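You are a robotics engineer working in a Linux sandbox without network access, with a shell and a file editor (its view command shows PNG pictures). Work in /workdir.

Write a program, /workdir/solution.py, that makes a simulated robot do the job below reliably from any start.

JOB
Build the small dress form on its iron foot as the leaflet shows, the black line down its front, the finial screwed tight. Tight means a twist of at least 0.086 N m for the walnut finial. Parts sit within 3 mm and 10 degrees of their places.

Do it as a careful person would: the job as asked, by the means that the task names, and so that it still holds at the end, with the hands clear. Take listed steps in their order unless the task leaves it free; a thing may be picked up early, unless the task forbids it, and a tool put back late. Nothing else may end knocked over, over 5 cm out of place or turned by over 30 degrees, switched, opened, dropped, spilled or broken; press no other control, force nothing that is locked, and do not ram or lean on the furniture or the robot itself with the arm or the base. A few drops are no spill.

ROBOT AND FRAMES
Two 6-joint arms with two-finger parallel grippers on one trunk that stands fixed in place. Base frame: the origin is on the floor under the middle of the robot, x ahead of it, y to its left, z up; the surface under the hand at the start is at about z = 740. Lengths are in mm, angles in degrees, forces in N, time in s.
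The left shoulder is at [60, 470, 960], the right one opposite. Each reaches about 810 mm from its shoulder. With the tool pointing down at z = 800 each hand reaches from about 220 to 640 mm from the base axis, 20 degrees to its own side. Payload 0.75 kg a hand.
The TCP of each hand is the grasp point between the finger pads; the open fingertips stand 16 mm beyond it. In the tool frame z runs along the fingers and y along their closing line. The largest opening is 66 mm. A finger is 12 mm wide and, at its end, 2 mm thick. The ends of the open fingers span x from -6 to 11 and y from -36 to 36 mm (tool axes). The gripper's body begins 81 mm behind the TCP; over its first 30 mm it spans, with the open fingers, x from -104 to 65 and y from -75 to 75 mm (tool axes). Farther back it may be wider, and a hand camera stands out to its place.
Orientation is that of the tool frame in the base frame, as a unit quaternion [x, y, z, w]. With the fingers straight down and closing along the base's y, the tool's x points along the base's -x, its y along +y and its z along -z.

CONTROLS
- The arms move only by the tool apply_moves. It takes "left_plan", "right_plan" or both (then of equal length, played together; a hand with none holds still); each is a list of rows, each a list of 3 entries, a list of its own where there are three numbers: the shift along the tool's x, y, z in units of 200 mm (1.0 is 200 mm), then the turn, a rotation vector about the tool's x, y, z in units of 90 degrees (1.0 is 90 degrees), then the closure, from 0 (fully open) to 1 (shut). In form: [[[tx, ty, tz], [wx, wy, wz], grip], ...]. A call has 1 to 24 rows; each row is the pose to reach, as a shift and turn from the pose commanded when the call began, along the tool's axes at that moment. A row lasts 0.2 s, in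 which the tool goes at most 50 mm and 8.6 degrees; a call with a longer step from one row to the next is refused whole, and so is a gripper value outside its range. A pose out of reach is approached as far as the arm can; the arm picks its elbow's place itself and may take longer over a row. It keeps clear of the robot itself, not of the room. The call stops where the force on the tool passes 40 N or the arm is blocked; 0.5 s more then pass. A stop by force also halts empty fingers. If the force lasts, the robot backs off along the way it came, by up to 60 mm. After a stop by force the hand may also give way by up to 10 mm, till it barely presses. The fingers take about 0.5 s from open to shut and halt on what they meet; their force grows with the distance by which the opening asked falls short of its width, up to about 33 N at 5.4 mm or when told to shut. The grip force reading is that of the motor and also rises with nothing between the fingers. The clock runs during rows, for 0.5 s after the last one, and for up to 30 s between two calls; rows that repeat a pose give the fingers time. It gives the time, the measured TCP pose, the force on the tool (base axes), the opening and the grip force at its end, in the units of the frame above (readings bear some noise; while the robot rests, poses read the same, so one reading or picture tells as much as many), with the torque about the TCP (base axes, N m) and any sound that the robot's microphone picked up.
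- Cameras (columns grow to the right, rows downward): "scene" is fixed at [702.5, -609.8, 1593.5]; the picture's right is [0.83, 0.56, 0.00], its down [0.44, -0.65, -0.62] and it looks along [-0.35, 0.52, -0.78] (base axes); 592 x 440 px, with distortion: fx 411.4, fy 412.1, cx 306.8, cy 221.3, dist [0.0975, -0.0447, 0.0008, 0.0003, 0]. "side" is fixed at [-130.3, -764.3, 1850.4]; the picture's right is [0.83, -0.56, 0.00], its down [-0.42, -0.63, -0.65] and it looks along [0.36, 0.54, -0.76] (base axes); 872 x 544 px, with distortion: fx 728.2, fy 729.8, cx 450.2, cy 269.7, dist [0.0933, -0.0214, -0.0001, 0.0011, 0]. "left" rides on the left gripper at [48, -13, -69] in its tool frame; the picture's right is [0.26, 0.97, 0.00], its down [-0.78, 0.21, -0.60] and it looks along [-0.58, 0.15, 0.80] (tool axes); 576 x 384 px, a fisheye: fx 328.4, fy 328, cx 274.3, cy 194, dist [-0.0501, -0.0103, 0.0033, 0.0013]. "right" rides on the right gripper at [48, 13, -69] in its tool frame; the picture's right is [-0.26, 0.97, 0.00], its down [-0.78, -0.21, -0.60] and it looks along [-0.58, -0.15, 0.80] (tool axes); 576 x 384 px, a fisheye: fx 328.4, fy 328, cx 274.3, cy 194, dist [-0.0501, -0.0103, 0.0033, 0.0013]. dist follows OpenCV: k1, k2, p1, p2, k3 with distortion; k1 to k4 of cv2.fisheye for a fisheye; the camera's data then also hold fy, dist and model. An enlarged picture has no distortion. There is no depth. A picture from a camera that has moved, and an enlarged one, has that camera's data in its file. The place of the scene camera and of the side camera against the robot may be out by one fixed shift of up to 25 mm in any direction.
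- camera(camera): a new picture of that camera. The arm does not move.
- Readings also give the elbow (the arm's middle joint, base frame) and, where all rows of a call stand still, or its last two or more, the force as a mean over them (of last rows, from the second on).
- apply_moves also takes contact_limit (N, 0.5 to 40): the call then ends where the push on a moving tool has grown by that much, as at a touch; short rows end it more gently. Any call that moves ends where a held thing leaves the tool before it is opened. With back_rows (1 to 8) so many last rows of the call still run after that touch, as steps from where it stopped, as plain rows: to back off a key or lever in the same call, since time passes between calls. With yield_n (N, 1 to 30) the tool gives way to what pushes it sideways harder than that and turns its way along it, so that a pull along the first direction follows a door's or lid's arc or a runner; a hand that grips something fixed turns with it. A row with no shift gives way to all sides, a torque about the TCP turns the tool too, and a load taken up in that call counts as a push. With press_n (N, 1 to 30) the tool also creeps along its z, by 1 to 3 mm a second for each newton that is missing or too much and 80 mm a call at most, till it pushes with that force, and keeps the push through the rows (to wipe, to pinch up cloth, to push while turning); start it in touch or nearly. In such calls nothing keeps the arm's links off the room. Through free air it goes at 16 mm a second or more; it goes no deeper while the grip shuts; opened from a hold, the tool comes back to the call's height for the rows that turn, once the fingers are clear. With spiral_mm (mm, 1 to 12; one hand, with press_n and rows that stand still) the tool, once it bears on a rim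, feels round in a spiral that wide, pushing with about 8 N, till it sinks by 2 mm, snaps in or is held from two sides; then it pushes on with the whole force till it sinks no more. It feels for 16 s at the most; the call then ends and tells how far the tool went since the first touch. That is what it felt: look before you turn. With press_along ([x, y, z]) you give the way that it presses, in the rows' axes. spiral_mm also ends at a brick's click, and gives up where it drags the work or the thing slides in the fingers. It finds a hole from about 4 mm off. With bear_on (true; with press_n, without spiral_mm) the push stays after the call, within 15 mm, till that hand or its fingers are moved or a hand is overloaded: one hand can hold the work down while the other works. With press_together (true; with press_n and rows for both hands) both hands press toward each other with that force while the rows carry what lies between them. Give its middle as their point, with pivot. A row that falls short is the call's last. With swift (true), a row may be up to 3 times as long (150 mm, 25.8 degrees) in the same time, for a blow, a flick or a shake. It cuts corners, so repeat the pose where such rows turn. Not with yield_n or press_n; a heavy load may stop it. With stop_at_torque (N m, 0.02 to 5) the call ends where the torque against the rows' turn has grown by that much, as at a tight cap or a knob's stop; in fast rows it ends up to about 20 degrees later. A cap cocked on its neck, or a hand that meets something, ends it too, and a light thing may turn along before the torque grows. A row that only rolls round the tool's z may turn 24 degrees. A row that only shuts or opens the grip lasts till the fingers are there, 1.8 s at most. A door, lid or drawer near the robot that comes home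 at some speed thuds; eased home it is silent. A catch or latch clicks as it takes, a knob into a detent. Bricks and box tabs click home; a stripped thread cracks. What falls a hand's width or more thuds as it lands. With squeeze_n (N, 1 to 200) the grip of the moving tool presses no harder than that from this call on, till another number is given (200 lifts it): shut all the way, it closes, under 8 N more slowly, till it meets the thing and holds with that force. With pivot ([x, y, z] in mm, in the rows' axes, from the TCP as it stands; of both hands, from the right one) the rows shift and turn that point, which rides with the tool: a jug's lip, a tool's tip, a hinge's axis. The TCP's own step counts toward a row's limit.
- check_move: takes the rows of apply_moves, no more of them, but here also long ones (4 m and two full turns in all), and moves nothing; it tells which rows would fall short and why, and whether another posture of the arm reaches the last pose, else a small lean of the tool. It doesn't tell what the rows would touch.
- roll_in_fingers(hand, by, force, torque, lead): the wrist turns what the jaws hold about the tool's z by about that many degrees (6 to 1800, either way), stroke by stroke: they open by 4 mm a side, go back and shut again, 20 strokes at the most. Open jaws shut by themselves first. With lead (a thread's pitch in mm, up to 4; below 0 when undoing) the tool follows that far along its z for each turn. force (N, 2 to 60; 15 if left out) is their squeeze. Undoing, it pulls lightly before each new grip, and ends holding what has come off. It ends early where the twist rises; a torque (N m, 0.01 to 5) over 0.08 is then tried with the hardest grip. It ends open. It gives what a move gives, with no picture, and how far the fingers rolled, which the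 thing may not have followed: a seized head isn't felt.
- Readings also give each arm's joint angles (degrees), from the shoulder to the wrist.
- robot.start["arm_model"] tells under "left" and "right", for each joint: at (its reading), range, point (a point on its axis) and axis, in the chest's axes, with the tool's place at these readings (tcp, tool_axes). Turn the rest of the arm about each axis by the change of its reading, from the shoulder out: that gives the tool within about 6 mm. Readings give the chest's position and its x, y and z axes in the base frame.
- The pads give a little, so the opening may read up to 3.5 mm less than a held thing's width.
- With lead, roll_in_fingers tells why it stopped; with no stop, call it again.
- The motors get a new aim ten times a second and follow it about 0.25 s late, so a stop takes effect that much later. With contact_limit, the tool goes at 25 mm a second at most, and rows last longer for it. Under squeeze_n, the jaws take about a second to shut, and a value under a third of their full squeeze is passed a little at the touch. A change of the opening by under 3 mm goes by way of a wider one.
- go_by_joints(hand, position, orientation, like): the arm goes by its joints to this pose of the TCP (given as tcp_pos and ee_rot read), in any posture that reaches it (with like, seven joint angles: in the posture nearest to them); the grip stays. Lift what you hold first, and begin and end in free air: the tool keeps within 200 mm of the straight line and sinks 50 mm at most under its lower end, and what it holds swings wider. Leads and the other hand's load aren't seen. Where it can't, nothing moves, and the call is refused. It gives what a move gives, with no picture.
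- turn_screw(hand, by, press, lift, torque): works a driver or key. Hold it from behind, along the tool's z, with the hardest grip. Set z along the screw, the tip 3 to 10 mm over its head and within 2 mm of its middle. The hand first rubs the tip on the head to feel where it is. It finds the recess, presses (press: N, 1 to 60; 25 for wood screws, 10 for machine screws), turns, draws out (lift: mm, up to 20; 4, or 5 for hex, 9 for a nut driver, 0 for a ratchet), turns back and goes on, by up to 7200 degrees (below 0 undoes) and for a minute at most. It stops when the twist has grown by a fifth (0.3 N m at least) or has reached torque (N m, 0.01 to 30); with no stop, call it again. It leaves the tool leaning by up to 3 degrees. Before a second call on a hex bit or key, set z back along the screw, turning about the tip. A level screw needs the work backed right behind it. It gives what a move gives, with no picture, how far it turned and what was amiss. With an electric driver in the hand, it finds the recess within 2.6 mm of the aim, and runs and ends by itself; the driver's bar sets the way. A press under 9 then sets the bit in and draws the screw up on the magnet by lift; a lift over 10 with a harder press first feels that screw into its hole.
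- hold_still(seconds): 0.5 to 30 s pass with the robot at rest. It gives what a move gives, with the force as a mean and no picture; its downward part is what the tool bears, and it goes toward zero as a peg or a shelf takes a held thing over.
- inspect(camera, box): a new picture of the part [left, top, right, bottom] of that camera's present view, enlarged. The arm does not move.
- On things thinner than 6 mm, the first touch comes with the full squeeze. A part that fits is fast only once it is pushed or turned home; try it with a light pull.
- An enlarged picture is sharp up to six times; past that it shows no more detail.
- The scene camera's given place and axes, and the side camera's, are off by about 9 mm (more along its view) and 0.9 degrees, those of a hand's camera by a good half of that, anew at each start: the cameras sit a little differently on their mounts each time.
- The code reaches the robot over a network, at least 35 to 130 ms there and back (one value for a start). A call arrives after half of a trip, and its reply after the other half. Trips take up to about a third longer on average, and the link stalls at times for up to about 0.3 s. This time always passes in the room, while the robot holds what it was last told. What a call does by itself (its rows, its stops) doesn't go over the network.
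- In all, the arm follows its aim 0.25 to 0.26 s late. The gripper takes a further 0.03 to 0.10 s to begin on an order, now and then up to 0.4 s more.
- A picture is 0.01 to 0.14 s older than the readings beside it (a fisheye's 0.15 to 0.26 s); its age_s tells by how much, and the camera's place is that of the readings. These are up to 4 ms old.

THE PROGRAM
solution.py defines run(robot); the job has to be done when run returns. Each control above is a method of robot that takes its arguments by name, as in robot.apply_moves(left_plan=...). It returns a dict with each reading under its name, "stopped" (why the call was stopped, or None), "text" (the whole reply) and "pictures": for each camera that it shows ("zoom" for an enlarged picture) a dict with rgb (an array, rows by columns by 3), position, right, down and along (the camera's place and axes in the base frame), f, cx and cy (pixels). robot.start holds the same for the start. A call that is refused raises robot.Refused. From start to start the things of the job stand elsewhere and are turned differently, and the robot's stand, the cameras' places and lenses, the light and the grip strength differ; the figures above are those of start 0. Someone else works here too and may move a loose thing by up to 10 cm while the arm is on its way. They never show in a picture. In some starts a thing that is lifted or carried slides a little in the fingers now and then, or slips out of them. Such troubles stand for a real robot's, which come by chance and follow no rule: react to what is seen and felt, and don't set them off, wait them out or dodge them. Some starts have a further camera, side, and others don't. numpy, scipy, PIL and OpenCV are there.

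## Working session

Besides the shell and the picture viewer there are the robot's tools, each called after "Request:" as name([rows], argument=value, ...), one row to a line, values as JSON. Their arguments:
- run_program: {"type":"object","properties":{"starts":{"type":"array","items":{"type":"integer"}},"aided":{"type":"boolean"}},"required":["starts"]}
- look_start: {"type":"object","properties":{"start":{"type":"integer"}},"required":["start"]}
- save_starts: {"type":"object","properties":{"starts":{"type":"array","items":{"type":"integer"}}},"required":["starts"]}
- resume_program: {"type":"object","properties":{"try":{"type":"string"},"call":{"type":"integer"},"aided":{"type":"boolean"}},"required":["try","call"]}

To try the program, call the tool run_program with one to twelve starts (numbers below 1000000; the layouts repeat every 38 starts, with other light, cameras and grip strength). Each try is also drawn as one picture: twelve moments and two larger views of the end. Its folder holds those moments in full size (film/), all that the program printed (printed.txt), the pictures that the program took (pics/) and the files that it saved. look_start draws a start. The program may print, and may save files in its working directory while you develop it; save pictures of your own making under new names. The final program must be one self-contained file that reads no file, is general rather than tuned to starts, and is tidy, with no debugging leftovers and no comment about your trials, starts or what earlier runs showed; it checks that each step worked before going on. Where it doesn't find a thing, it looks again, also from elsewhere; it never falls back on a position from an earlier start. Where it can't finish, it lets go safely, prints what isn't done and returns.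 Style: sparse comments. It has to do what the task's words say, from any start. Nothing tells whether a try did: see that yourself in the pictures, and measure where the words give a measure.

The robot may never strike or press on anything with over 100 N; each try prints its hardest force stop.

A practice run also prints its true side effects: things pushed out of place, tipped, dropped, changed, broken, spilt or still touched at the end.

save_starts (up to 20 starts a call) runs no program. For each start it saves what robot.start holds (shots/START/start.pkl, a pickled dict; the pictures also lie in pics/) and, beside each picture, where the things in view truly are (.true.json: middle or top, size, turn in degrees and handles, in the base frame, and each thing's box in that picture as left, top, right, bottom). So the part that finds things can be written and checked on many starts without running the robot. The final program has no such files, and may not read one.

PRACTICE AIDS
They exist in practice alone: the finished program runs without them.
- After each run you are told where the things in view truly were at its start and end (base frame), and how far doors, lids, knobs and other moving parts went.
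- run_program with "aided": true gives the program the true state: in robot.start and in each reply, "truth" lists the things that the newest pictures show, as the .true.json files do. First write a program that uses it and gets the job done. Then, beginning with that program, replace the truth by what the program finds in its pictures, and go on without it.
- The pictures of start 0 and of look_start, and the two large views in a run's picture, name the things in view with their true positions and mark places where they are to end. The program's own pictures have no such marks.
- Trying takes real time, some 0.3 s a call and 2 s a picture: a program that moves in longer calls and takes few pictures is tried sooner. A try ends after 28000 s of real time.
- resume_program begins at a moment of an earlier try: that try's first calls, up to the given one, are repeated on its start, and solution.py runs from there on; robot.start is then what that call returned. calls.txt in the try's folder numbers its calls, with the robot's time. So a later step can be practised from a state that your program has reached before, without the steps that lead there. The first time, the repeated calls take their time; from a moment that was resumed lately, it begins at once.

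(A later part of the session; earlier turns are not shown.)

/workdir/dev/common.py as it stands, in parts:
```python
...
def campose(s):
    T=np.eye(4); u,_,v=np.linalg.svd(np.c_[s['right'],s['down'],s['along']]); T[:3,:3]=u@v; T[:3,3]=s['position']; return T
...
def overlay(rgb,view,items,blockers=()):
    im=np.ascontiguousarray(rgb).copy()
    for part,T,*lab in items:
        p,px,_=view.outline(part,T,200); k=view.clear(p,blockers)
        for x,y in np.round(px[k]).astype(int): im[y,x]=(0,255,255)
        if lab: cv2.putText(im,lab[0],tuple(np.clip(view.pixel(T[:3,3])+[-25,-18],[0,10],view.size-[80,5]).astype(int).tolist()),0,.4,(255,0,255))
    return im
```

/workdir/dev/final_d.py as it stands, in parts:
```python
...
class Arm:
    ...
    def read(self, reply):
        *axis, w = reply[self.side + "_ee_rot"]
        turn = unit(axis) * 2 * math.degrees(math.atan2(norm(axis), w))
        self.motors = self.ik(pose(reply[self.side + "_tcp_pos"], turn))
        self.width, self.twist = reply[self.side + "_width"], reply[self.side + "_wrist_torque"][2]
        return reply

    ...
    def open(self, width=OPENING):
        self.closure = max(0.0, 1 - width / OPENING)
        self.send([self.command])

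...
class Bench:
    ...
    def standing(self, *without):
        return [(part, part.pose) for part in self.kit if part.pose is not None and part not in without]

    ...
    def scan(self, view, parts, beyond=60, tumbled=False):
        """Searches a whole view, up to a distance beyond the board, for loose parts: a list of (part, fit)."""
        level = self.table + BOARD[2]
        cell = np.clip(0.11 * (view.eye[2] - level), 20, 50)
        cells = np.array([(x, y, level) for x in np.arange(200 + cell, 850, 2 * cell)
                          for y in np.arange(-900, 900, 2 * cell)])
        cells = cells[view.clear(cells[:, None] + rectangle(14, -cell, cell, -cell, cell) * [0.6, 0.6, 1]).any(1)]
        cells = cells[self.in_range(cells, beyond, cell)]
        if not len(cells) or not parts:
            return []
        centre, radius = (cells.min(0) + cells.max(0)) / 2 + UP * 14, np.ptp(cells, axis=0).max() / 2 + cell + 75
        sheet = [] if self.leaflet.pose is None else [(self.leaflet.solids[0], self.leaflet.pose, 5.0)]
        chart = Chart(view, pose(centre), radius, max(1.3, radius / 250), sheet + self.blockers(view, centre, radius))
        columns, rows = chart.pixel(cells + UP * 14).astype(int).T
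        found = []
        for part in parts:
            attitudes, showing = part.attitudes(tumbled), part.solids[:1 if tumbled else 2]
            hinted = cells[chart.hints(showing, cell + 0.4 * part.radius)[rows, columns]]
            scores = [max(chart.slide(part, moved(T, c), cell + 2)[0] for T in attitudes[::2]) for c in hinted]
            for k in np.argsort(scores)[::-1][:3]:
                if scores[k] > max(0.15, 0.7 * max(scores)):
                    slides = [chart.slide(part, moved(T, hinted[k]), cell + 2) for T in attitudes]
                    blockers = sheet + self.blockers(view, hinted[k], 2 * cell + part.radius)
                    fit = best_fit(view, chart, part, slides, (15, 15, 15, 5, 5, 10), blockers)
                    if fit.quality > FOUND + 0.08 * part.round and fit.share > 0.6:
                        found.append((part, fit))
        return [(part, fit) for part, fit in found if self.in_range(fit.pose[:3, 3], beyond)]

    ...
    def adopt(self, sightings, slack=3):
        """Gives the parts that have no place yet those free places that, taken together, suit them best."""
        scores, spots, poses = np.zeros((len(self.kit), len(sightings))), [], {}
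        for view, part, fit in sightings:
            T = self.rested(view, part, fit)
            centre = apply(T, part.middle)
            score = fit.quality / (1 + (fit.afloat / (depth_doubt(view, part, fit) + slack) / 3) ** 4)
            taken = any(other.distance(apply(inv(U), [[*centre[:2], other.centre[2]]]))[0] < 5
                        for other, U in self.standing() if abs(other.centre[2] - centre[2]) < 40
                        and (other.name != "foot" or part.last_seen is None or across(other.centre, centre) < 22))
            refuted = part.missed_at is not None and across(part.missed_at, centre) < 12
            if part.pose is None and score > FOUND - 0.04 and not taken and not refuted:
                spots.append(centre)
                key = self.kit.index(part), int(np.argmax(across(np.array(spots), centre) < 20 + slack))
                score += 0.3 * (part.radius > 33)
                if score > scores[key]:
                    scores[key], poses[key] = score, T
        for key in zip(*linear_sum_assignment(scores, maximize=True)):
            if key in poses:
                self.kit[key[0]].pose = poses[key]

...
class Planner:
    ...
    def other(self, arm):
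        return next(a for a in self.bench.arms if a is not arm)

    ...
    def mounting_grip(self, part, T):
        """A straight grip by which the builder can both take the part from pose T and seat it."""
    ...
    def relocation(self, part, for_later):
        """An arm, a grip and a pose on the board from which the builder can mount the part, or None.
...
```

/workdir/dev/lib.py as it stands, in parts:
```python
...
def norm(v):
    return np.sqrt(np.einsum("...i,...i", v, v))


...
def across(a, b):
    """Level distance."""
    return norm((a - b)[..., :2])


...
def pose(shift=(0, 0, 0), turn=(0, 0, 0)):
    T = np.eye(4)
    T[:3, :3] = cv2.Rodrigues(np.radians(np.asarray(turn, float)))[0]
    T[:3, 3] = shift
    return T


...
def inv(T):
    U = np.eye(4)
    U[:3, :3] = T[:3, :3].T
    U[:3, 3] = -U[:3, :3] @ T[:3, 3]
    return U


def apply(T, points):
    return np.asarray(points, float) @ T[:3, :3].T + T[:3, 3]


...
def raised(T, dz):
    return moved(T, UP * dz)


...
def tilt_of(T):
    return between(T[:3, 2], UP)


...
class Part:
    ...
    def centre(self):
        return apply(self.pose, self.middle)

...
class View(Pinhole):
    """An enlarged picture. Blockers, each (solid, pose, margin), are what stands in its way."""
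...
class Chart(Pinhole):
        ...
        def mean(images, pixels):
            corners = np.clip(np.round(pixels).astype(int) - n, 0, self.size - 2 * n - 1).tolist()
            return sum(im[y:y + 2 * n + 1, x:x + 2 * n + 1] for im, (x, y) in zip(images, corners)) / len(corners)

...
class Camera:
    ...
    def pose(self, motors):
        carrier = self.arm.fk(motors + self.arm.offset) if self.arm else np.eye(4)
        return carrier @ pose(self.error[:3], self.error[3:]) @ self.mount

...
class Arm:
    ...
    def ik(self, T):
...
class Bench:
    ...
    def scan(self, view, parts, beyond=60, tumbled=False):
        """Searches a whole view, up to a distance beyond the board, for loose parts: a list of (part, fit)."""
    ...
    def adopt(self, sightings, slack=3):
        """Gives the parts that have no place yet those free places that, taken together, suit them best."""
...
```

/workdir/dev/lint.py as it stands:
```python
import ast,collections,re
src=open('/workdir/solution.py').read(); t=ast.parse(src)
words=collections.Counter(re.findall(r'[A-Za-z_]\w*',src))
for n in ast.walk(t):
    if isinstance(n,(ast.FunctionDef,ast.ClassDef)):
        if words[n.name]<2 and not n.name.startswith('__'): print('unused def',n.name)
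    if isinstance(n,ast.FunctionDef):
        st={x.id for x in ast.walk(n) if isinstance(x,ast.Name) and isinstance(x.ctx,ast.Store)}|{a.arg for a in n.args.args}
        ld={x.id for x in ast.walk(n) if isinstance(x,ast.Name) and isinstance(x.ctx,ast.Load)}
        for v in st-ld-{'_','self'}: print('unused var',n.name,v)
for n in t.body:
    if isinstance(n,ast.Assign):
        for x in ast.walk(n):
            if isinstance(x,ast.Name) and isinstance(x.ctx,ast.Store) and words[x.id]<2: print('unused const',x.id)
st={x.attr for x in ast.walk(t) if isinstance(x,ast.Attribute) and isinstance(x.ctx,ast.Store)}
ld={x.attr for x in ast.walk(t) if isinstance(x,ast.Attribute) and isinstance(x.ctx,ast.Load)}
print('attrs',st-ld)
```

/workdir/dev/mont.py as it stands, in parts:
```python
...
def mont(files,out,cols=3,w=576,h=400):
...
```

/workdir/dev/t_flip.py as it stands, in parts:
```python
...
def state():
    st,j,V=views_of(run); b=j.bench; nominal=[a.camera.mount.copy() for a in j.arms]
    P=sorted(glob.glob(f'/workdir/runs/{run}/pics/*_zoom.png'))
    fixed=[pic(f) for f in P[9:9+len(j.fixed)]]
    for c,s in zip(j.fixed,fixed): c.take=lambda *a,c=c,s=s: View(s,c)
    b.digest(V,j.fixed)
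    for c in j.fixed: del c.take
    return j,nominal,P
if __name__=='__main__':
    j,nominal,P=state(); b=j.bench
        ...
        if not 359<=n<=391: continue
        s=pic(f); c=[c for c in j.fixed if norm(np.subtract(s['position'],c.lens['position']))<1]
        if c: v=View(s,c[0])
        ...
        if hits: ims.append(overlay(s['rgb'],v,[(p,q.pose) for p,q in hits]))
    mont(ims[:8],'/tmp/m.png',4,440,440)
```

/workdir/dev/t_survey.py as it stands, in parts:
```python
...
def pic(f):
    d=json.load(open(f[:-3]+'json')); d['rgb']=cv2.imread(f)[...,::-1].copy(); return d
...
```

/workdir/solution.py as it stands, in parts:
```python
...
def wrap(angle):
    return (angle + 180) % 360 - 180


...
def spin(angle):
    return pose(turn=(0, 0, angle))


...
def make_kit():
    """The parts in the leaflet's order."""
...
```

```bash
cd /workdir && cat > dev/t_ring.py <<'EOF'
import t_flip
from t_flip import *
t_flip.run='038_start69'
def state69():
    j,nominal,P=state(); b=j.bench
    off=np.mean([b.kit[k].centre[:2]-c for k,c in ((5,(605,-318)),(9,(552,-483)))],0)
    T=pose((455+off[0],-250+off[1],b.table+9),(0,0,134))
    for p in b.kit[:2]: p.pose=T; T=raised(T,p.height)
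    b.kit[11].pose=pose((576+off[0],-397+off[1],b.table+9)); b.kit[10].pose=pose((508+off[0],-616+off[1],b.table)); b.kit[2].pose=None; b.kit[2].last_seen=np.array([580.,-400,740])
    return j,nominal,P
if __name__=='__main__':
    j,nominal,P=state69(); b=j.bench; plate=b.kit[2]; ims=[]
    for f in P:
        n=int(f[-12:-9])
        if not 293<=n<=324: continue
        s=pic(f); c=[c for c in j.fixed if norm(np.subtract(s['position'],c.lens['position']))<1]
        if c: v=View(s,c[0])
        else:
            k=min((0,1),key=lambda k:across(j.arms[k].shoulder,np.array(s['position']))); a=j.arms[k]; a.motors=a.ik(campose(s)@inv(nominal[k])); a.width=66; v=View(s,a.camera)
        for tumbled in (False,True):
            hits=b.scan(v,[plate],250,tumbled); plate.pose=None; b.adopt([(v,*h) for h in hits],8); ok=plate.pose is not None; plate.pose=None
            if hits:
                print(n,v.camera.name,tumbled,ok,{'q%.2f t%d %s af%.0f'%(q.quality,tilt_of(q.pose),apply(q.pose,p.middle).round(),q.afloat) for p,q in hits})
                ims.append(overlay(s['rgb'],v,[(p,q.pose) for p,q in hits]))
    mont(ims[:8],'/tmp/m.png',4,440,440)
EOF
cd dev && timeout 300 python3 t_ring.py 2>&1 | tail -32 | cut -c1-200
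```

```text
293 right False False {'q0.83 t19 [ 588. -418.  761.] af-2'}
293 right True False {'q0.70 t176 [ 586. -418.  763.] af-1'}
294 scene False False {'q0.77 t20 [ 586. -412.  759.] af-5'}
294 scene True False {'q0.72 t170 [ 591. -437.  800.] af40'}
295 side False False {'q0.75 t20 [ 594. -412.  750.] af-16', 'q0.75 t20 [ 596. -410.  747.] af-21'}
295 side True False {'q0.75 t20 [ 596. -410.  747.] af-21', 'q0.74 t20 [ 592. -416.  755.] af-10'}
296 scene False False {'q0.53 t20 [ 590. -437.  797.] af39'}
296 scene True False {'q0.65 t171 [ 588. -432.  795.] af34'}
297 side False False {'q0.75 t20 [ 595. -411.  749.] af-18', 'q0.75 t20 [ 594. -413.  751.] af-16'}
297 side True False {'q0.74 t21 [ 592. -416.  755.] af-10', 'q0.75 t20 [ 595. -411.  749.] af-18'}
298 scene False False {'q0.52 t5 [ 590. -420.  766.] af13'}
298 scene True False {'q0.72 t173 [ 588. -437.  802.] af43'}
299 side False False {'q0.75 t20 [ 597. -409.  745.] af-23', 'q0.75 t20 [ 597. -409.  745.] af-24'}
299 side True False {'q0.75 t20 [ 594. -413.  751.] af-16', 'q0.75 t20 [ 597. -409.  745.] af-23'}
304 side False False {'q0.73 t21 [ 590. -417.  758.] af-7'}
304 side True False {'q0.73 t21 [ 590. -417.  758.] af-7'}
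310 right False False {'q0.71 t19 [ 587. -419.  763.] af0'}
310 right True False {'q0.73 t174 [ 588. -423.  773.] af9'}
324 scene True True {'q0.55 t94 [261. 421. 785.] af37'}
```

```bash
cd /workdir && python3 - <<'EOF'
def sub(p,a,b):
    s=open(p).read()
    if b in s: return
    assert s.count(a)==1,a
    open(p,'w').write(s.replace(a,b))
sub('src/e_bench.py','''                        for other, U in self.standing() if abs(other.centre[2] - centre[2]) < 40
''','''                        for other, U in self.standing()
                        if abs(other.centre[2] - centre[2]) < 40 and other.radius > 0.45 * part.radius
''')
sub('src/e_bench.py','FOUND + 0.08 * part.round and','FOUND + 0.08 * (part.round or tumbled) and')
EOF
cat > dev/t_ring2.py <<'EOF'
from t_ring import *
j,nominal,P=state69(); b=j.bench; plate=b.kit[2]; print({p.name:round(p.radius) for p in b.kit})
s=pic('/workdir/runs/038_start69/pics/293_zoom.png'); a=j.arms[1]; a.motors=a.ik(campose(s)@inv(nominal[1])); a.width=66; v=View(s,a.camera)
b.adopt([(v,*h) for h in b.scan(v,[plate],250)],8); print(plate.centre,tilt_of(plate.pose))
j.plan.builder,j.plan.site,j.plan.dock=a,b.kit[0].pose,np.array([394.,-44,749]); j.built=2
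print('mount',j.plan.mounting_grip(plate,plate.pose)); m=j.plan.relocation(plate,False); print(m and (m[0].side,m[1].point,m[1].lean,m[1].opening,m[2][:3,3]))
EOF
cd dev && (timeout 200 python3 t_ring2.py 2>&1 | tail -5 | cut -c1-250 & timeout 200 python3 t_survey.py 034_start31 034_start33 025_start90 | grep -v "^tips\|^     "; wait); cd .. ; SLIP=0.01 dev/mock.sh 0 3 | grep "built"; python3 dev/build.py; awk 'length>120' solution.py; python3 dev/lint.py; cp solution.py dev/final_e.py; diff dev/final_d.py solution.py
```

```text
{'foot': 61, 'column': 37, 'plate': 42, 'hem': 46, 'hip': 46, 'belly': 42, 'waist': 34, 'rib': 38, 'bust': 41, 'shoulder': 45, 'neck': 30, 'ring': 15, 'finial': 15}
[ 587.19 -418.3   762.45] 19.9737113968561
mount None
('right', array([ 0.  ,  0.  , 20.78]), -12, np.float64(29.400000000000002), array([ 613.19, -450.18,  748.64]))
31 t 13.3 board [-0.31 -5.39] -0.3 table 740.7 column:10,Y41,T54/63 belly:9,Y-1,T0/0 neck:MISSING
33 t 12.2 board [0.53 1.81] -0.0 table 739.7 belly:MISSING
90 t 14.9 board [2.14 5.07] 0.0 table 741.0 hem:5,Y-5,T4/11 belly:MISSING
0 built 13 True t 679 the ring is not where it was
1 built 13 True t 708 the waist is not where it was
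2 built 13 True t 859 drop:bust/0; the ring is not where it was; drop:ring/0
3 built 13 True t 748 drop:plate/0; the neck is not where it was
unused var edges_from eye
attrs set()
886c886
<                     if fit.quality > FOUND + 0.08 * part.round and fit.share > 0.6:
---
>                     if fit.quality > FOUND + 0.08 * (part.round or tumbled) and fit.share > 0.6:
903c903,904
<                         for other, U in self.standing() if abs(other.centre[2] - centre[2]) < 40
---
>                         for other, U in self.standing()
>                         if abs(other.centre[2] - centre[2]) < 40 and other.radius > 0.45 * part.radius
```

Request:
run_program(starts=[69,72,73,74,75,114,115,116,117,118,119])

```text
start 69: the program ran to its end; ended at 867 s after 549 calls; force stops 0; side effects: none; picture: runs/040_start69/film.png
truly, at the start (base frame, mm): black iron foot middle [559.0, -135.0, 763.0], turned 134.0 degrees; walnut column middle [671.0, 88.0, 766.0], turned 66.0 degrees; walnut hem plate middle [342.0, 44.0, 760.0], turned 146.0 degrees; linen hem section middle [450.0, -498.0, 765.0], turned -174.0 degrees; linen hip section middle [536.0, 156.0, 765.0], turned 95.0 degrees; linen belly section middle [605.0, -318.0, 765.0], turned 21.0 degrees; linen waist section middle [356.0, 203.0, 765.0], turned 158.0 degrees; linen rib section middle [370.0, -349.0, 765.0], turned -89.0 degrees; linen bust section middle [459.0, 28.0, 765.0], turned -48.0 degrees; linen shoulder section middle [552.0, -483.0, 765.0], turned -70.0 degrees; linen neck middle [508.0, -616.0, 760.0], turned 112.0 degrees; silver neck ring middle [516.0, -264.0, 754.0], turned 169.0 degrees; walnut finial middle [324.0, -95.0, 761.0], turned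 -25.0 degrees; dress form work board middle [468.0, -157.0, 744.0], turned -89.0 degrees
truly, at the end (base frame, mm): black iron foot middle [453.0, -251.0, 763.0], turned 134.0 degrees; walnut column middle [453.0, -251.0, 801.0], turned 133.0 degrees; walnut hem plate middle [452.0, -252.0, 835.0], turned 136.0 degrees; linen hem section middle [451.0, -252.0, 853.0], turned 135.0 degrees; linen hip section middle [452.0, -252.0, 877.0], turned 134.0 degrees; linen belly section middle [452.0, -251.0, 901.0], turned 136.0 degrees; linen waist section middle [453.0, -250.0, 925.0], turned 135.0 degrees; linen rib section middle [455.0, -247.0, 949.0], turned 136.0 degrees; linen bust section middle [456.0, -246.0, 973.0], turned 136.0 degrees; linen shoulder section middle [454.0, -248.0, 997.0], turned 135.0 degrees; linen neck middle [452.0, -249.0, 1024.0], turned 136.0 degrees; silver neck ring middle [452.0, -249.0, 1029.0], turned 171.0 degrees; walnut finial middle [453.0, -249.0, 1047.0], turned -30.0 degrees
Setback: no arm can bring the column within reach.
The dress form is built and its finial is tight.

start 72: the program ran to its end; ended at 900 s after 588 calls; force stops 0; side effects: none; picture: runs/040_start72/film.png
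truly, at the start (base frame, mm): black iron foot middle [557.0, 15.0, 763.0], turned -22.0 degrees; walnut column middle [365.0, 382.0, 781.0], turned 88.0 degrees; walnut hem plate middle [600.0, 274.0, 760.0], turned 67.0 degrees; linen hem section middle [333.0, -336.0, 765.0], turned 90.0 degrees; linen hip section middle [381.0, 308.0, 765.0], turned 23.0 degrees; linen belly section middle [591.0, -298.0, 765.0], turned -53.0 degrees; linen waist section middle [450.0, 404.0, 762.0], turned -166.0 degrees; linen rib section middle [339.0, -123.0, 765.0], turned 40.0 degrees; linen bust section middle [423.0, 89.0, 765.0], turned -89.0 degrees; linen shoulder section middle [511.0, -178.0, 765.0], turned -2.0 degrees; linen neck middle [594.0, -203.0, 769.0], turned -83.0 degrees; silver neck ring middle [367.0, -8.0, 754.0], turned 34.0 degrees; walnut finial middle [362.0, 43.0, 761.0], turned -86.0 degrees; dress form work board middle [449.0, -1.0, 744.0], turned -90.0 degrees
truly, at the end (base frame, mm): black iron foot middle [434.0, -220.0, 763.0], turned -22.0 degrees; walnut column middle [434.0, -220.0, 801.0], turned -20.0 degrees; walnut hem plate middle [435.0, -218.0, 835.0], turned -17.0 degrees; linen hem section middle [435.0, -218.0, 853.0], turned -19.0 degrees; linen hip section middle [435.0, -218.0, 877.0], turned -20.0 degrees; linen belly section middle [435.0, -219.0, 901.0], turned -19.0 degrees; linen waist section middle [434.0, -220.0, 925.0], turned -20.0 degrees; linen rib section middle [433.0, -223.0, 949.0], turned -20.0 degrees; linen bust section middle [433.0, -223.0, 973.0], turned -19.0 degrees; linen shoulder section middle [434.0, -220.0, 997.0], turned -20.0 degrees; linen neck middle [435.0, -219.0, 1024.0], turned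 -20.0 degrees; silver neck ring middle [435.0, -219.0, 1029.0], turned 1.0 degrees; walnut finial middle [435.0, -219.0, 1047.0], turned -132.0 degrees
Setback: a move stopped in row 8 (right hand): the held thing left the tool; the commanded pose is now the measured one.
Setback: a move stopped in row 18 (right hand): the held thing left the tool; the commanded pose is now the measured one.
The dress form is built and its finial is tight.

start 73: the program ran to its end; ended at 799 s after 536 calls; force stops 0; side effects: none; picture: runs/040_start73/film.png
truly, at the start (base frame, mm): black iron foot middle [517.0, 47.0, 763.0], turned 24.0 degrees; walnut column middle [391.0, 66.0, 781.0], turned -164.0 degrees; walnut hem plate middle [515.0, 190.0, 760.0], turned -23.0 degrees; linen hem section middle [326.0, -346.0, 765.0], turned 47.0 degrees; linen hip section middle [340.0, -51.0, 765.0], turned -118.0 degrees; linen belly section middle [465.0, -197.0, 765.0], turned -35.0 degrees; linen waist section middle [291.0, 259.0, 765.0], turned 177.0 degrees; linen rib section middle [321.0, 152.0, 765.0], turned -167.0 degrees; linen bust section middle [533.0, 369.0, 765.0], turned -164.0 degrees; linen shoulder section middle [483.0, -319.0, 765.0], turned -23.0 degrees; linen neck middle [381.0, -166.0, 769.0], turned -49.0 degrees; silver neck ring middle [508.0, -100.0, 754.0], turned 133.0 degrees; walnut finial middle [284.0, 83.0, 761.0], turned -8.0 degrees; dress form work board middle [412.0, 35.0, 744.0], turned -91.0 degrees; dress form leaflet middle [747.0, -35.0, 873.0], turned -97.0 degrees
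truly, at the end (base frame, mm): black iron foot middle [443.0, 233.0, 763.0], turned 24.0 degrees; walnut column middle [443.0, 233.0, 801.0], turned 25.0 degrees; walnut hem plate middle [443.0, 234.0, 835.0], turned 27.0 degrees; linen hem section middle [442.0, 234.0, 853.0], turned 26.0 degrees; linen hip section middle [442.0, 235.0, 877.0], turned 24.0 degrees; linen belly section middle [442.0, 234.0, 901.0], turned 26.0 degrees; linen waist section middle [443.0, 232.0, 925.0], turned 26.0 degrees; linen rib section middle [444.0, 229.0, 949.0], turned 27.0 degrees; linen bust section middle [445.0, 228.0, 973.0], turned 25.0 degrees; linen shoulder section middle [443.0, 231.0, 997.0], turned 24.0 degrees; linen neck middle [443.0, 233.0, 1024.0], turned 25.0 degrees; silver neck ring middle [442.0, 233.0, 1029.0], turned 171.0 degrees; walnut finial middle [443.0, 233.0, 1047.0], turned -4.0 degrees
Setback: the plate has slid in the fingers.
The dress form is built and its finial is tight.

start 74: the program ran to its end; ended at 910 s after 592 calls; force stops 0; side effects: none; picture: runs/040_start74/film.png
truly, at the start (base frame, mm): black iron foot middle [518.0, -17.0, 763.0], turned -91.0 degrees; walnut column middle [611.0, 161.0, 781.0], turned -1.0 degrees; walnut hem plate middle [452.0, 198.0, 760.0], turned 116.0 degrees; linen hem section middle [400.0, -419.0, 763.0], turned -153.0 degrees; linen hip section middle [330.0, 388.0, 764.0], turned -60.0 degrees; linen belly section middle [517.0, -398.0, 765.0], turned 91.0 degrees; linen waist section middle [329.0, 88.0, 765.0], turned -6.0 degrees; linen rib section middle [324.0, -259.0, 765.0], turned 178.0 degrees; linen bust section middle [349.0, 214.0, 765.0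], turned -11.0 degrees; linen shoulder section middle [399.0, -163.0, 765.0], turned -157.0 degrees; linen neck middle [359.0, -331.0, 769.0], turned 134.0 degrees; silver neck ring middle [607.0, -128.0, 754.0], turned -134.0 degrees; walnut finial middle [422.0, 49.0, 761.0], turned 1.0 degrees; dress form work board middle [458.0, -16.0, 744.0], turned -91.0 degrees; dress form leaflet middle [748.0, -21.0, 873.0], turned -91.0 degrees
truly, at the end (base frame, mm): black iron foot middle [440.0, -219.0, 763.0], turned -91.0 degrees; walnut column middle [440.0, -219.0, 801.0], turned -92.0 degrees; walnut hem plate middle [442.0, -219.0, 835.0], turned -91.0 degrees; linen hem section middle [442.0, -219.0, 853.0], turned -93.0 degrees; linen hip section middle [442.0, -219.0, 877.0], turned -93.0 degrees; linen belly section middle [441.0, -218.0, 901.0], turned -92.0 degrees; linen waist section middle [439.0, -218.0, 925.0], turned -92.0 degrees; linen rib section middle [436.0, -218.0, 949.0], turned -91.0 degrees; linen bust section middle [435.0, -218.0, 973.0], turned -90.0 degrees; linen shoulder section middle [438.0, -218.0, 997.0], turned -92.0 degrees; linen neck middle [440.0, -218.0, 1024.0], turned -91.0 degrees; silver neck ring middle [440.0, -218.0, 1029.0], turned -137.0 degrees; walnut finial middle [440.0, -218.0, 1047.0], turned -49.0 degrees
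Setback: a move stopped in row 14 (left hand): the held thing left the tool; the commanded pose is now the measured one.
Setback: the ring lies differently.
Setback: no arm can bring the ring within reach.
The dress form is built and its finial is tight.

start 75: the program ran to its end; ended at 786 s after 538 calls; force stops 0; side effects: none; picture: runs/040_start75/film.png
truly, at the start (base frame, mm): black iron foot middle [522.0, -10.0, 763.0], turned -90.0 degrees; walnut column middle [441.0, 93.0, 781.0], turned 161.0 degrees; walnut hem plate middle [610.0, 119.0, 760.0], turned -128.0 degrees; linen hem section middle [444.0, -302.0, 765.0], turned 172.0 degrees; linen hip section middle [571.0, 306.0, 765.0], turned -52.0 degrees; linen belly section middle [556.0, -330.0, 765.0], turned 145.0 degrees; linen waist section middle [326.0, -26.0, 765.0], turned -123.0 degrees; linen rib section middle [453.0, -176.0, 765.0], turned -47.0 degrees; linen bust section middle [343.0, 393.0, 763.0], turned 92.0 degrees; linen shoulder section middle [540.0, -216.0, 765.0], turned 92.0 degrees; linen neck middle [337.0, -110.0, 769.0], turned 175.0 degrees; silver neck ring middle [631.0, 28.0, 752.0], turned 137.0 degrees; walnut finial middle [305.0, 46.0, 761.0], turned -22.0 degrees; dress form work board middle [462.0, -10.0, 744.0], turned -90.0 degrees
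truly, at the end (base frame, mm): black iron foot middle [450.0, 228.0, 763.0], turned -89.0 degrees; walnut column middle [449.0, 228.0, 801.0], turned -89.0 degrees; walnut hem plate middle [451.0, 228.0, 835.0], turned -89.0 degrees; linen hem section middle [451.0, 228.0, 853.0], turned -90.0 degrees; linen hip section middle [451.0, 228.0, 877.0], turned -90.0 degrees; linen belly section middle [450.0, 228.0, 901.0], turned -88.0 degrees; linen waist section middle [448.0, 228.0, 925.0], turned -88.0 degrees; linen rib section middle [445.0, 227.0, 949.0], turned -87.0 degrees; linen bust section middle [444.0, 227.0, 973.0], turned -86.0 degrees; linen shoulder section middle [447.0, 227.0, 997.0], turned -87.0 degrees; linen neck middle [449.0, 227.0, 1024.0], turned -86.0 degrees; silver neck ring middle [449.0, 226.0, 1029.0], turned 40.0 degrees; walnut finial middle [449.0, 227.0, 1047.0], turned 6.0 degrees
The dress form is built and its finial is tight.

start 114: the program ran to its end; ended at 766 s after 498 calls; force stops 0; side effects: none; picture: runs/040_start114/film.png
truly, at the start (base frame, mm): black iron foot middle [522.0, -60.0, 763.0], turned -90.0 degrees; walnut column middle [375.0, 62.0, 781.0], turned 30.0 degrees; walnut hem plate middle [406.0, 267.0, 760.0], turned 85.0 degrees; linen hem section middle [433.0, -435.0, 765.0], turned 43.0 degrees; linen hip section middle [480.0, 83.0, 765.0], turned -113.0 degrees; linen belly section middle [578.0, -378.0, 765.0], turned 178.0 degrees; linen waist section middle [315.0, 297.0, 765.0], turned 48.0 degrees; linen rib section middle [597.0, -228.0, 765.0], turned -24.0 degrees; linen bust section middle [306.0, 53.0, 765.0], turned 85.0 degrees; linen shoulder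 section middle [353.0, -269.0, 765.0], turned -22.0 degrees; linen neck middle [551.0, -305.0, 769.0], turned 177.0 degrees; silver neck ring middle [373.0, -58.0, 754.0], turned -175.0 degrees; walnut finial middle [427.0, -23.0, 761.0], turned 56.0 degrees; dress form work board middle [462.0, -60.0, 744.0], turned -90.0 degrees
truly, at the end (base frame, mm): black iron foot middle [427.0, -217.0, 763.0], turned -90.0 degrees; walnut column middle [427.0, -217.0, 801.0], turned -90.0 degrees; walnut hem plate middle [429.0, -216.0, 835.0], turned -89.0 degrees; linen hem section middle [429.0, -216.0, 853.0], turned -91.0 degrees; linen hip section middle [430.0, -216.0, 877.0], turned -92.0 degrees; linen belly section middle [428.0, -216.0, 901.0], turned -91.0 degrees; linen waist section middle [427.0, -216.0, 925.0], turned -90.0 degrees; linen rib section middle [424.0, -215.0, 949.0], turned -89.0 degrees; linen bust section middle [422.0, -216.0, 973.0], turned -89.0 degrees; linen shoulder section middle [426.0, -216.0, 997.0], turned -91.0 degrees; linen neck middle [428.0, -216.0, 1024.0], turned -90.0 degrees; silver neck ring middle [428.0, -216.0, 1029.0], turned 159.0 degrees; walnut finial middle [428.0, -216.0, 1047.0], turned 17.0 degrees
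Setback: the shoulder is not in the fingers.
Setback: a move stopped in row 12 (left hand): the held thing left the tool; the commanded pose is now the measured one.
The dress form is built and its finial is tight.

start 115: the program ran to its end; ended at 831 s after 549 calls; force stops 0; side effects: none; picture: runs/040_start115/film.png
truly, at the start (base frame, mm): black iron foot middle [504.0, -142.0, 763.0], turned -107.0 degrees; walnut column middle [319.0, -52.0, 781.0], turned 8.0 degrees; walnut hem plate middle [335.0, 197.0, 760.0], turned -118.0 degrees; linen hem section middle [376.0, -558.0, 763.0], turned -36.0 degrees; linen hip section middle [314.0, 73.0, 765.0], turned 81.0 degrees; linen belly section middle [494.0, -522.0, 765.0], turned 50.0 degrees; linen waist section middle [428.0, 247.0, 763.0], turned 50.0 degrees; linen rib section middle [304.0, -285.0, 765.0], turned -45.0 degrees; linen bust section middle [545.0, 149.0, 765.0], turned 37.0 degrees; linen shoulder section middle [518.0, -317.0, 765.0], turned -126.0 degrees; linen neck middle [581.0, -442.0, 769.0], turned 39.0 degrees; silver neck ring middle [401.0, 13.0, 754.0], turned -73.0 degrees; walnut finial middle [345.0, -94.0, 761.0], turned -173.0 degrees; dress form work board middle [423.0, -155.0, 744.0], turned -89.0 degrees
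truly, at the end (base frame, mm): black iron foot middle [427.0, -214.0, 763.0], turned -106.0 degrees; walnut column middle [427.0, -215.0, 801.0], turned -105.0 degrees; walnut hem plate middle [428.0, -215.0, 835.0], turned -101.0 degrees; linen hem section middle [429.0, -215.0, 853.0], turned -103.0 degrees; linen hip section middle [429.0, -215.0, 877.0], turned -105.0 degrees; linen belly section middle [428.0, -214.0, 901.0], turned -105.0 degrees; linen waist section middle [426.0, -214.0, 925.0], turned -104.0 degrees; linen rib section middle [423.0, -214.0, 949.0], turned -105.0 degrees; linen bust section middle [422.0, -213.0, 973.0], turned -106.0 degrees; linen shoulder section middle [425.0, -214.0, 997.0], turned -106.0 degrees; linen neck middle [426.0, -215.0, 1024.0], turned -106.0 degrees; silver neck ring middle [426.0, -215.0, 1029.0], turned -110.0 degrees; walnut finial middle [426.0, -215.0, 1047.0], turned 150.0 degrees
Setback: the bust is not where it was.
Setback: a pose is out of the right arm's reach.
The dress form is built and its finial is tight.

start 116: the program ran to its end; ended at 814 s after 524 calls; force stops 0; side effects: none; picture: runs/040_start116/film.png
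truly, at the start (base frame, mm): black iron foot middle [461.0, -72.0, 763.0], turned 179.0 degrees; walnut column middle [365.0, 277.0, 781.0], turned -121.0 degrees; walnut hem plate middle [251.0, 142.0, 760.0], turned -86.0 degrees; linen hem section middle [531.0, -186.0, 765.0], turned -158.0 degrees; linen hip section middle [451.0, 265.0, 765.0], turned 99.0 degrees; linen belly section middle [353.0, -139.0, 765.0], turned 93.0 degrees; linen waist section middle [326.0, 349.0, 762.0], turned -80.0 degrees; linen rib section middle [287.0, -272.0, 765.0], turned -145.0 degrees; linen bust section middle [413.0, 107.0, 765.0], turned 75.0 degrees; linen shoulder section middle [351.0, -378.0, 765.0], turned 78.0 degrees; linen neck middle [545.0, -344.0, 769.0], turned 35.0 degrees; silver neck ring middle [593.0, 47.0, 745.0], turned 112.0 degrees; walnut finial middle [293.0, -15.0, 761.0], turned -87.0 degrees; dress form work board middle [410.0, -58.0, 744.0], turned -87.0 degrees; dress form leaflet middle [758.0, -48.0, 873.0], turned -82.0 degrees
truly, at the end (base frame, mm): black iron foot middle [379.0, -157.0, 763.0], turned 179.0 degrees; walnut column middle [379.0, -157.0, 801.0], turned -180.0 degrees; walnut hem plate middle [379.0, -159.0, 835.0], turned -178.0 degrees; linen hem section middle [379.0, -159.0, 853.0], turned -180.0 degrees; linen hip section middle [379.0, -159.0, 877.0], turned -180.0 degrees; linen belly section middle [379.0, -158.0, 901.0], turned 180.0 degrees; linen waist section middle [379.0, -157.0, 925.0], turned 180.0 degrees; linen rib section middle [379.0, -154.0, 949.0], turned -179.0 degrees; linen bust section middle [379.0, -153.0, 973.0], turned -179.0 degrees; linen shoulder section middle [379.0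, -156.0, 997.0], turned -180.0 degrees; linen neck middle [379.0, -158.0, 1024.0], turned -180.0 degrees; silver neck ring middle [379.0, -157.0, 1029.0], turned 112.0 degrees; walnut finial middle [379.0, -158.0, 1047.0], turned -119.0 degrees
Setback: the plate has shifted in the fingers.
Setback: the rib has shifted in the fingers.
The dress form is built and its finial is tight.

start 117: the program ran to its end; ended at 793 s after 532 calls; force stops 0; side effects: none; picture: runs/040_start117/film.png
truly, at the start (base frame, mm): black iron foot middle [518.0, 94.0, 763.0], turned -90.0 degrees; walnut column middle [422.0, 439.0, 781.0], turned -179.0 degrees; walnut hem plate middle [536.0, 228.0, 760.0], turned 87.0 degrees; linen hem section middle [434.0, -47.0, 765.0], turned -24.0 degrees; linen hip section middle [579.0, 410.0, 765.0], turned -17.0 degrees; linen belly section middle [333.0, -205.0, 765.0], turned -138.0 degrees; linen waist section middle [348.0, 347.0, 765.0], turned 91.0 degrees; linen rib section middle [573.0, -241.0, 765.0], turned -44.0 degrees; linen bust section middle [407.0, 141.0, 765.0], turned -87.0 degrees; linen shoulder section middle [430.0, -313.0, 762.0], turned 166.0 degrees; linen neck middle [551.0, -96.0, 769.0], turned -78.0 degrees; silver neck ring middle [321.0, 9.0, 754.0], turned -176.0 degrees; walnut finial middle [343.0, 145.0, 761.0], turned -90.0 degrees; dress form work board middle [458.0, 94.0, 744.0], turned -90.0 degrees
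truly, at the end (base frame, mm): black iron foot middle [442.0, 253.0, 763.0], turned -91.0 degrees; walnut column middle [443.0, 253.0, 801.0], turned -90.0 degrees; walnut hem plate middle [444.0, 253.0, 835.0], turned -89.0 degrees; linen hem section middle [445.0, 253.0, 853.0], turned -90.0 degrees; linen hip section middle [445.0, 253.0, 877.0], turned -92.0 degrees; linen belly section middle [444.0, 253.0, 901.0], turned -92.0 degrees; linen waist section middle [442.0, 253.0, 925.0], turned -91.0 degrees; linen rib section middle [439.0, 253.0, 949.0], turned -90.0 degrees; linen bust section middle [439.0, 252.0, 973.0], turned -90.0 degrees; linen shoulder section middle [441.0, 253.0, 997.0], turned -90.0 degrees; linen neck middle [443.0, 253.0, 1024.0], turned -90.0 degrees; silver neck ring middle [442.0, 254.0, 1029.0], turned -151.0 degrees; walnut finial middle [443.0, 253.0, 1047.0], turned -93.0 degrees
The dress form is built and its finial is tight.

start 118: the program ran to its end; ended at 816 s after 543 calls; force stops 0; side effects: none; picture: runs/040_start118/film.png
truly, at the start (base frame, mm): black iron foot middle [569.0, -7.0, 763.0], turned 69.0 degrees; walnut column middle [404.0, 95.0, 781.0], turned 97.0 degrees; walnut hem plate middle [385.0, 228.0, 760.0], turned 86.0 degrees; linen hem section middle [349.0, -335.0, 765.0], turned -106.0 degrees; linen hip section middle [576.0, 247.0, 765.0], turned -178.0 degrees; linen belly section middle [624.0, -203.0, 765.0], turned -79.0 degrees; linen waist section middle [482.0, 381.0, 765.0], turned -169.0 degrees; linen rib section middle [328.0, -149.0, 765.0], turned -142.0 degrees; linen bust section middle [321.0, 127.0, 765.0], turned 101.0 degrees; linen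 shoulder section middle [491.0, -147.0, 765.0], turned -102.0 degrees; linen neck middle [501.0, -318.0, 769.0], turned -12.0 degrees; silver neck ring middle [299.0, 265.0, 753.0], turned -83.0 degrees; walnut finial middle [425.0, 48.0, 761.0], turned -29.0 degrees; dress form work board middle [463.0, -2.0, 744.0], turned -91.0 degrees
truly, at the end (base frame, mm): black iron foot middle [430.0, 238.0, 763.0], turned 69.0 degrees; walnut column middle [430.0, 238.0, 801.0], turned 70.0 degrees; walnut hem plate middle [428.0, 238.0, 835.0], turned 72.0 degrees; linen hem section middle [428.0, 239.0, 853.0], turned 70.0 degrees; linen hip section middle [428.0, 239.0, 877.0], turned 69.0 degrees; linen belly section middle [429.0, 239.0, 901.0], turned 70.0 degrees; linen waist section middle [431.0, 238.0, 925.0], turned 69.0 degrees; linen rib section middle [434.0, 237.0, 949.0], turned 70.0 degrees; linen bust section middle [435.0, 237.0, 973.0], turned 70.0 degrees; linen shoulder section middle [432.0, 238.0, 997.0], turned 69.0 degrees; linen neck middle [430.0, 238.0, 1024.0], turned 70.0 degrees; silver neck ring middle [430.0, 238.0, 1029.0], turned 40.0 degrees; walnut finial middle [430.0, 238.0, 1047.0], turned -30.0 degrees
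Setback: the plate has shifted in the fingers.
Setback: the belly lies differently.
Setback: the belly has shifted in the fingers.
The dress form is built and its finial is tight.

start 119: the program ran to its end; ended at 865 s after 562 calls; force stops 0; side effects: none; picture: runs/040_start119/film.png
truly, at the start (base frame, mm): black iron foot middle [522.0, -10.0, 763.0], turned -90.0 degrees; walnut column middle [570.0, 82.0, 781.0], turned 129.0 degrees; walnut hem plate middle [324.0, 59.0, 760.0], turned 87.0 degrees; linen hem section middle [450.0, -244.0, 765.0], turned -146.0 degrees; linen hip section middle [466.0, 253.0, 765.0], turned -96.0 degrees; linen belly section middle [547.0, -365.0, 765.0], turned 142.0 degrees; linen waist section middle [407.0, 105.0, 765.0], turned 60.0 degrees; linen rib section middle [316.0, -157.0, 765.0], turned 123.0 degrees; linen bust section middle [489.0, 395.0, 763.0], turned 121.0 degrees; linen shoulder section middle [568.0, -203.0, 765.0], turned 18.0 degrees; linen neck middle [453.0, -121.0, 769.0], turned -132.0 degrees; silver neck ring middle [625.0, 104.0, 754.0], turned 61.0 degrees; walnut finial middle [387.0, 37.0, 761.0], turned -167.0 degrees; dress form work board middle [462.0, -10.0, 744.0], turned -90.0 degrees
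truly, at the end (base frame, mm): black iron foot middle [425.0, -207.0, 763.0], turned -92.0 degrees; walnut column middle [426.0, -207.0, 801.0], turned -92.0 degrees; walnut hem plate middle [427.0, -207.0, 835.0], turned -90.0 degrees; linen hem section middle [428.0, -207.0, 853.0], turned -91.0 degrees; linen hip section middle [429.0, -207.0, 877.0], turned -91.0 degrees; linen belly section middle [428.0, -207.0, 901.0], turned -91.0 degrees; linen waist section middle [426.0, -207.0, 925.0], turned -90.0 degrees; linen rib section middle [423.0, -207.0, 949.0], turned -89.0 degrees; linen bust section middle [422.0, -207.0, 973.0], turned -89.0 degrees; linen shoulder section middle [426.0, -207.0, 997.0], turned -91.0 degrees; linen neck middle [427.0, -207.0, 1024.0], turned -90.0 degrees; silver neck ring middle [428.0, -207.0, 1029.0], turned 10.0 degrees; walnut finial middle [427.0, -207.0, 1047.0], turned 142.0 degrees
The dress form is built and its finial is tight.
```

```bash
cd /workdir && cmp solution.py dev/final_e.py && grep -n "open(\"\|open('\|pickle\|import \|print(" solution.py; cat > /tmp/chk.py <<'EOF'
import sys; sys.path.insert(0,'/workdir')
from solution import *
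D={69:"453 -251 134,453 -251 133,452 -252 136,451 -252 135,452 -252 134,452 -251 136,453 -250 135,455 -247 136,456 -246 136,454 -248 135,452 -249 136,452 -249 0,453 -249 0",
72:"434 -220 -22,434 -220 -20,435 -218 -17,435 -218 -19,435 -218 -20,435 -219 -19,434 -220 -20,433 -223 -20,433 -223 -19,434 -220 -20,435 -219 -20,435 -219 0,435 -219 0",
73:"443 233 24,443 233 25,443 234 27,442 234 26,442 235 24,442 234 26,443 232 26,444 229 27,445 228 25,443 231 24,443 233 25,442 233 0,443 233 0",
74:"440 -219 -91,440 -219 -92,442 -219 -91,442 -219 -93,442 -219 -93,441 -218 -92,439 -218 -92,436 -218 -91,435 -218 -90,438 -218 -92,440 -218 -91,440 -218 0,440 -218 0",
75:"450 228 -89,449 228 -89,451 228 -89,451 228 -90,451 228 -90,450 228 -88,448 228 -88,445 227 -87,444 227 -86,447 227 -87,449 227 -86,449 226 0,449 227 0",
114:"427 -217 -90,427 -217 -90,429 -216 -89,429 -216 -91,430 -216 -92,428 -216 -91,427 -216 -90,424 -215 -89,422 -216 -89,426 -216 -91,428 -216 -90,428 -216 0,428 -216 0",
115:"427 -214 -106,427 -215 -105,428 -215 -101,429 -215 -103,429 -215 -105,428 -214 -105,426 -214 -104,423 -214 -105,422 -213 -106,425 -214 -106,426 -215 -106,426 -215 0,426 -215 0",
116:"379 -157 179,379 -157 -180,379 -159 -178,379 -159 -180,379 -159 -180,379 -158 180,379 -157 180,379 -154 -179,379 -153 -179,379 -156 -180,379 -158 -180,379 -157 0,379 -158 0",
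117:"442 253 -91,443 253 -90,444 253 -89,445 253 -90,445 253 -92,444 253 -92,442 253 -91,439 253 -90,439 252 -90,441 253 -90,443 253 -90,442 254 0,443 253 0",
118:"430 238 69,430 238 70,428 238 72,428 239 70,428 239 69,429 239 70,431 238 69,434 237 70,435 237 70,432 238 69,430 238 70,430 238 0,430 238 0",
119:"425 -207 -92,426 -207 -92,427 -207 -90,428 -207 -91,429 -207 -91,428 -207 -91,426 -207 -90,423 -207 -89,422 -207 -89,426 -207 -91,427 -207 -90,428 -207 0,427 -207 0"}
kit=make_kit(); mid=np.array([(p.corners.min(0)+p.corners.max(0))/2 for p in kit])
for s,t in D.items():
    A=np.array([list(map(float,x.split())) for x in t.split(',')])
    e=norm(A[:,:2]-A[0,:2]-apply(spin(A[0,2]),mid)[:,:2]); print(s,'worst offset %.1f mm (%s), worst turn %.0f deg'%(e.max(),kit[e.argmax()].name,np.abs(wrap(A[:11,2]-A[0,2])).max()))
EOF
python3 /tmp/chk.py
```

```text
2:import contextlib
3:import itertools
4:import math
6:import cv2
7:import numpy as np
8:from scipy.optimize import linear_sum_assignment
9:from scipy.spatial import ConvexHull
1986:                print(f"Setback: {trouble}.")
1996:        print("The dress form is built and its finial is tight.")
1999:        print(f"Not done: {', '.join(left)} ({reason}).")
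69 worst offset 2.2 mm (neck), worst turn 2 deg
72 worst offset 1.8 mm (shoulder), worst turn 5 deg
73 worst offset 1.0 mm (ring), worst turn 3 deg
74 worst offset 1.0 mm (belly), worst turn 2 deg
75 worst offset 2.2 mm (ring), worst turn 3 deg
114 worst offset 2.1 mm (rib), worst turn 2 deg
115 worst offset 1.4 mm (neck), worst turn 5 deg
116 worst offset 1.0 mm (neck), worst turn 3 deg
117 worst offset 2.0 mm (bust), worst turn 2 deg
118 worst offset 0.9 mm (bust), worst turn 3 deg
119 worst offset 3.0 mm (ring), worst turn 3 deg
```

View /workdir/runs/040_start119/film.png

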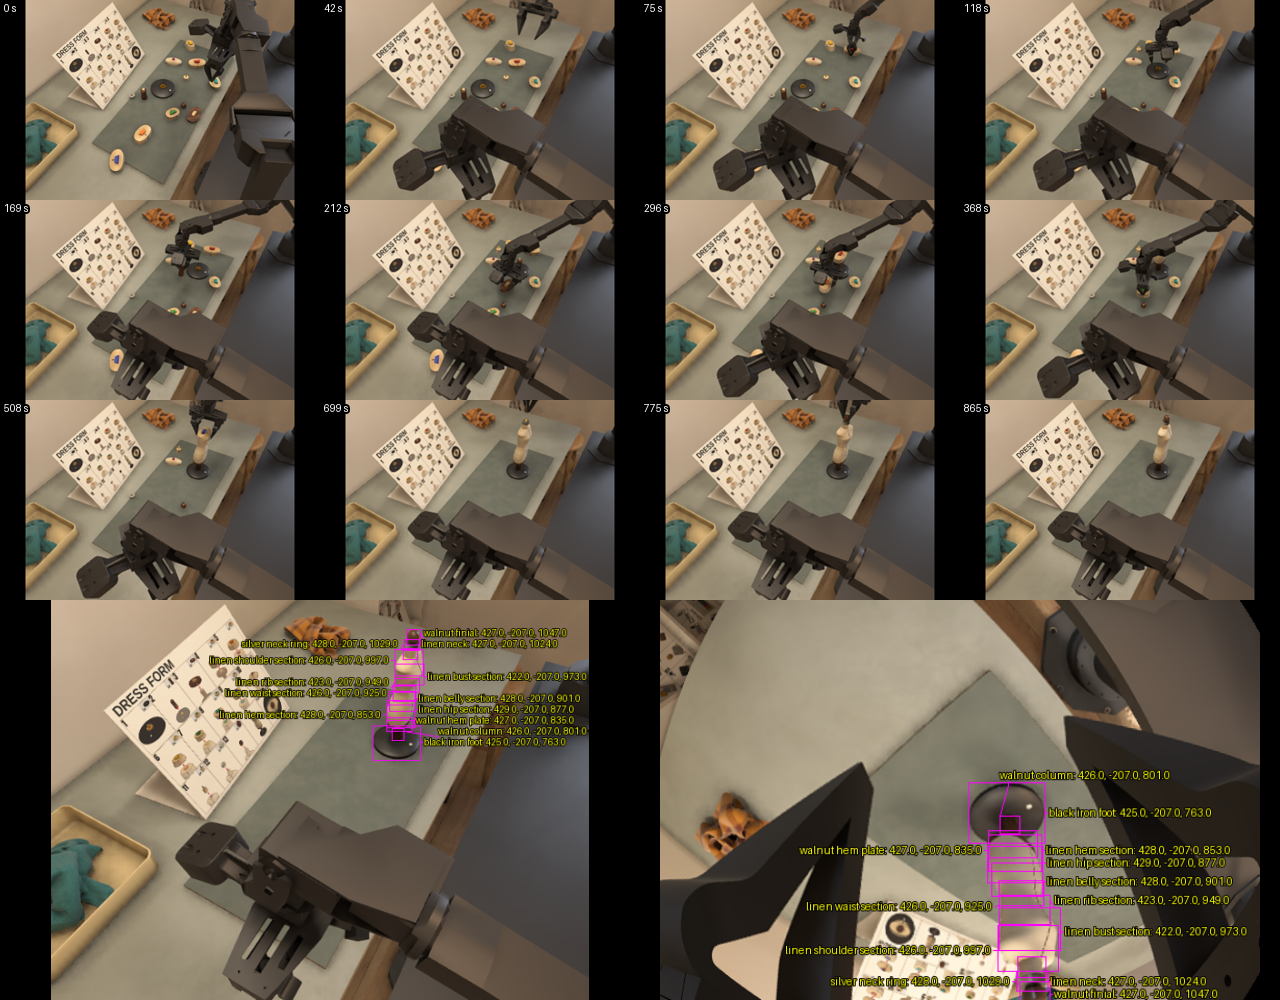

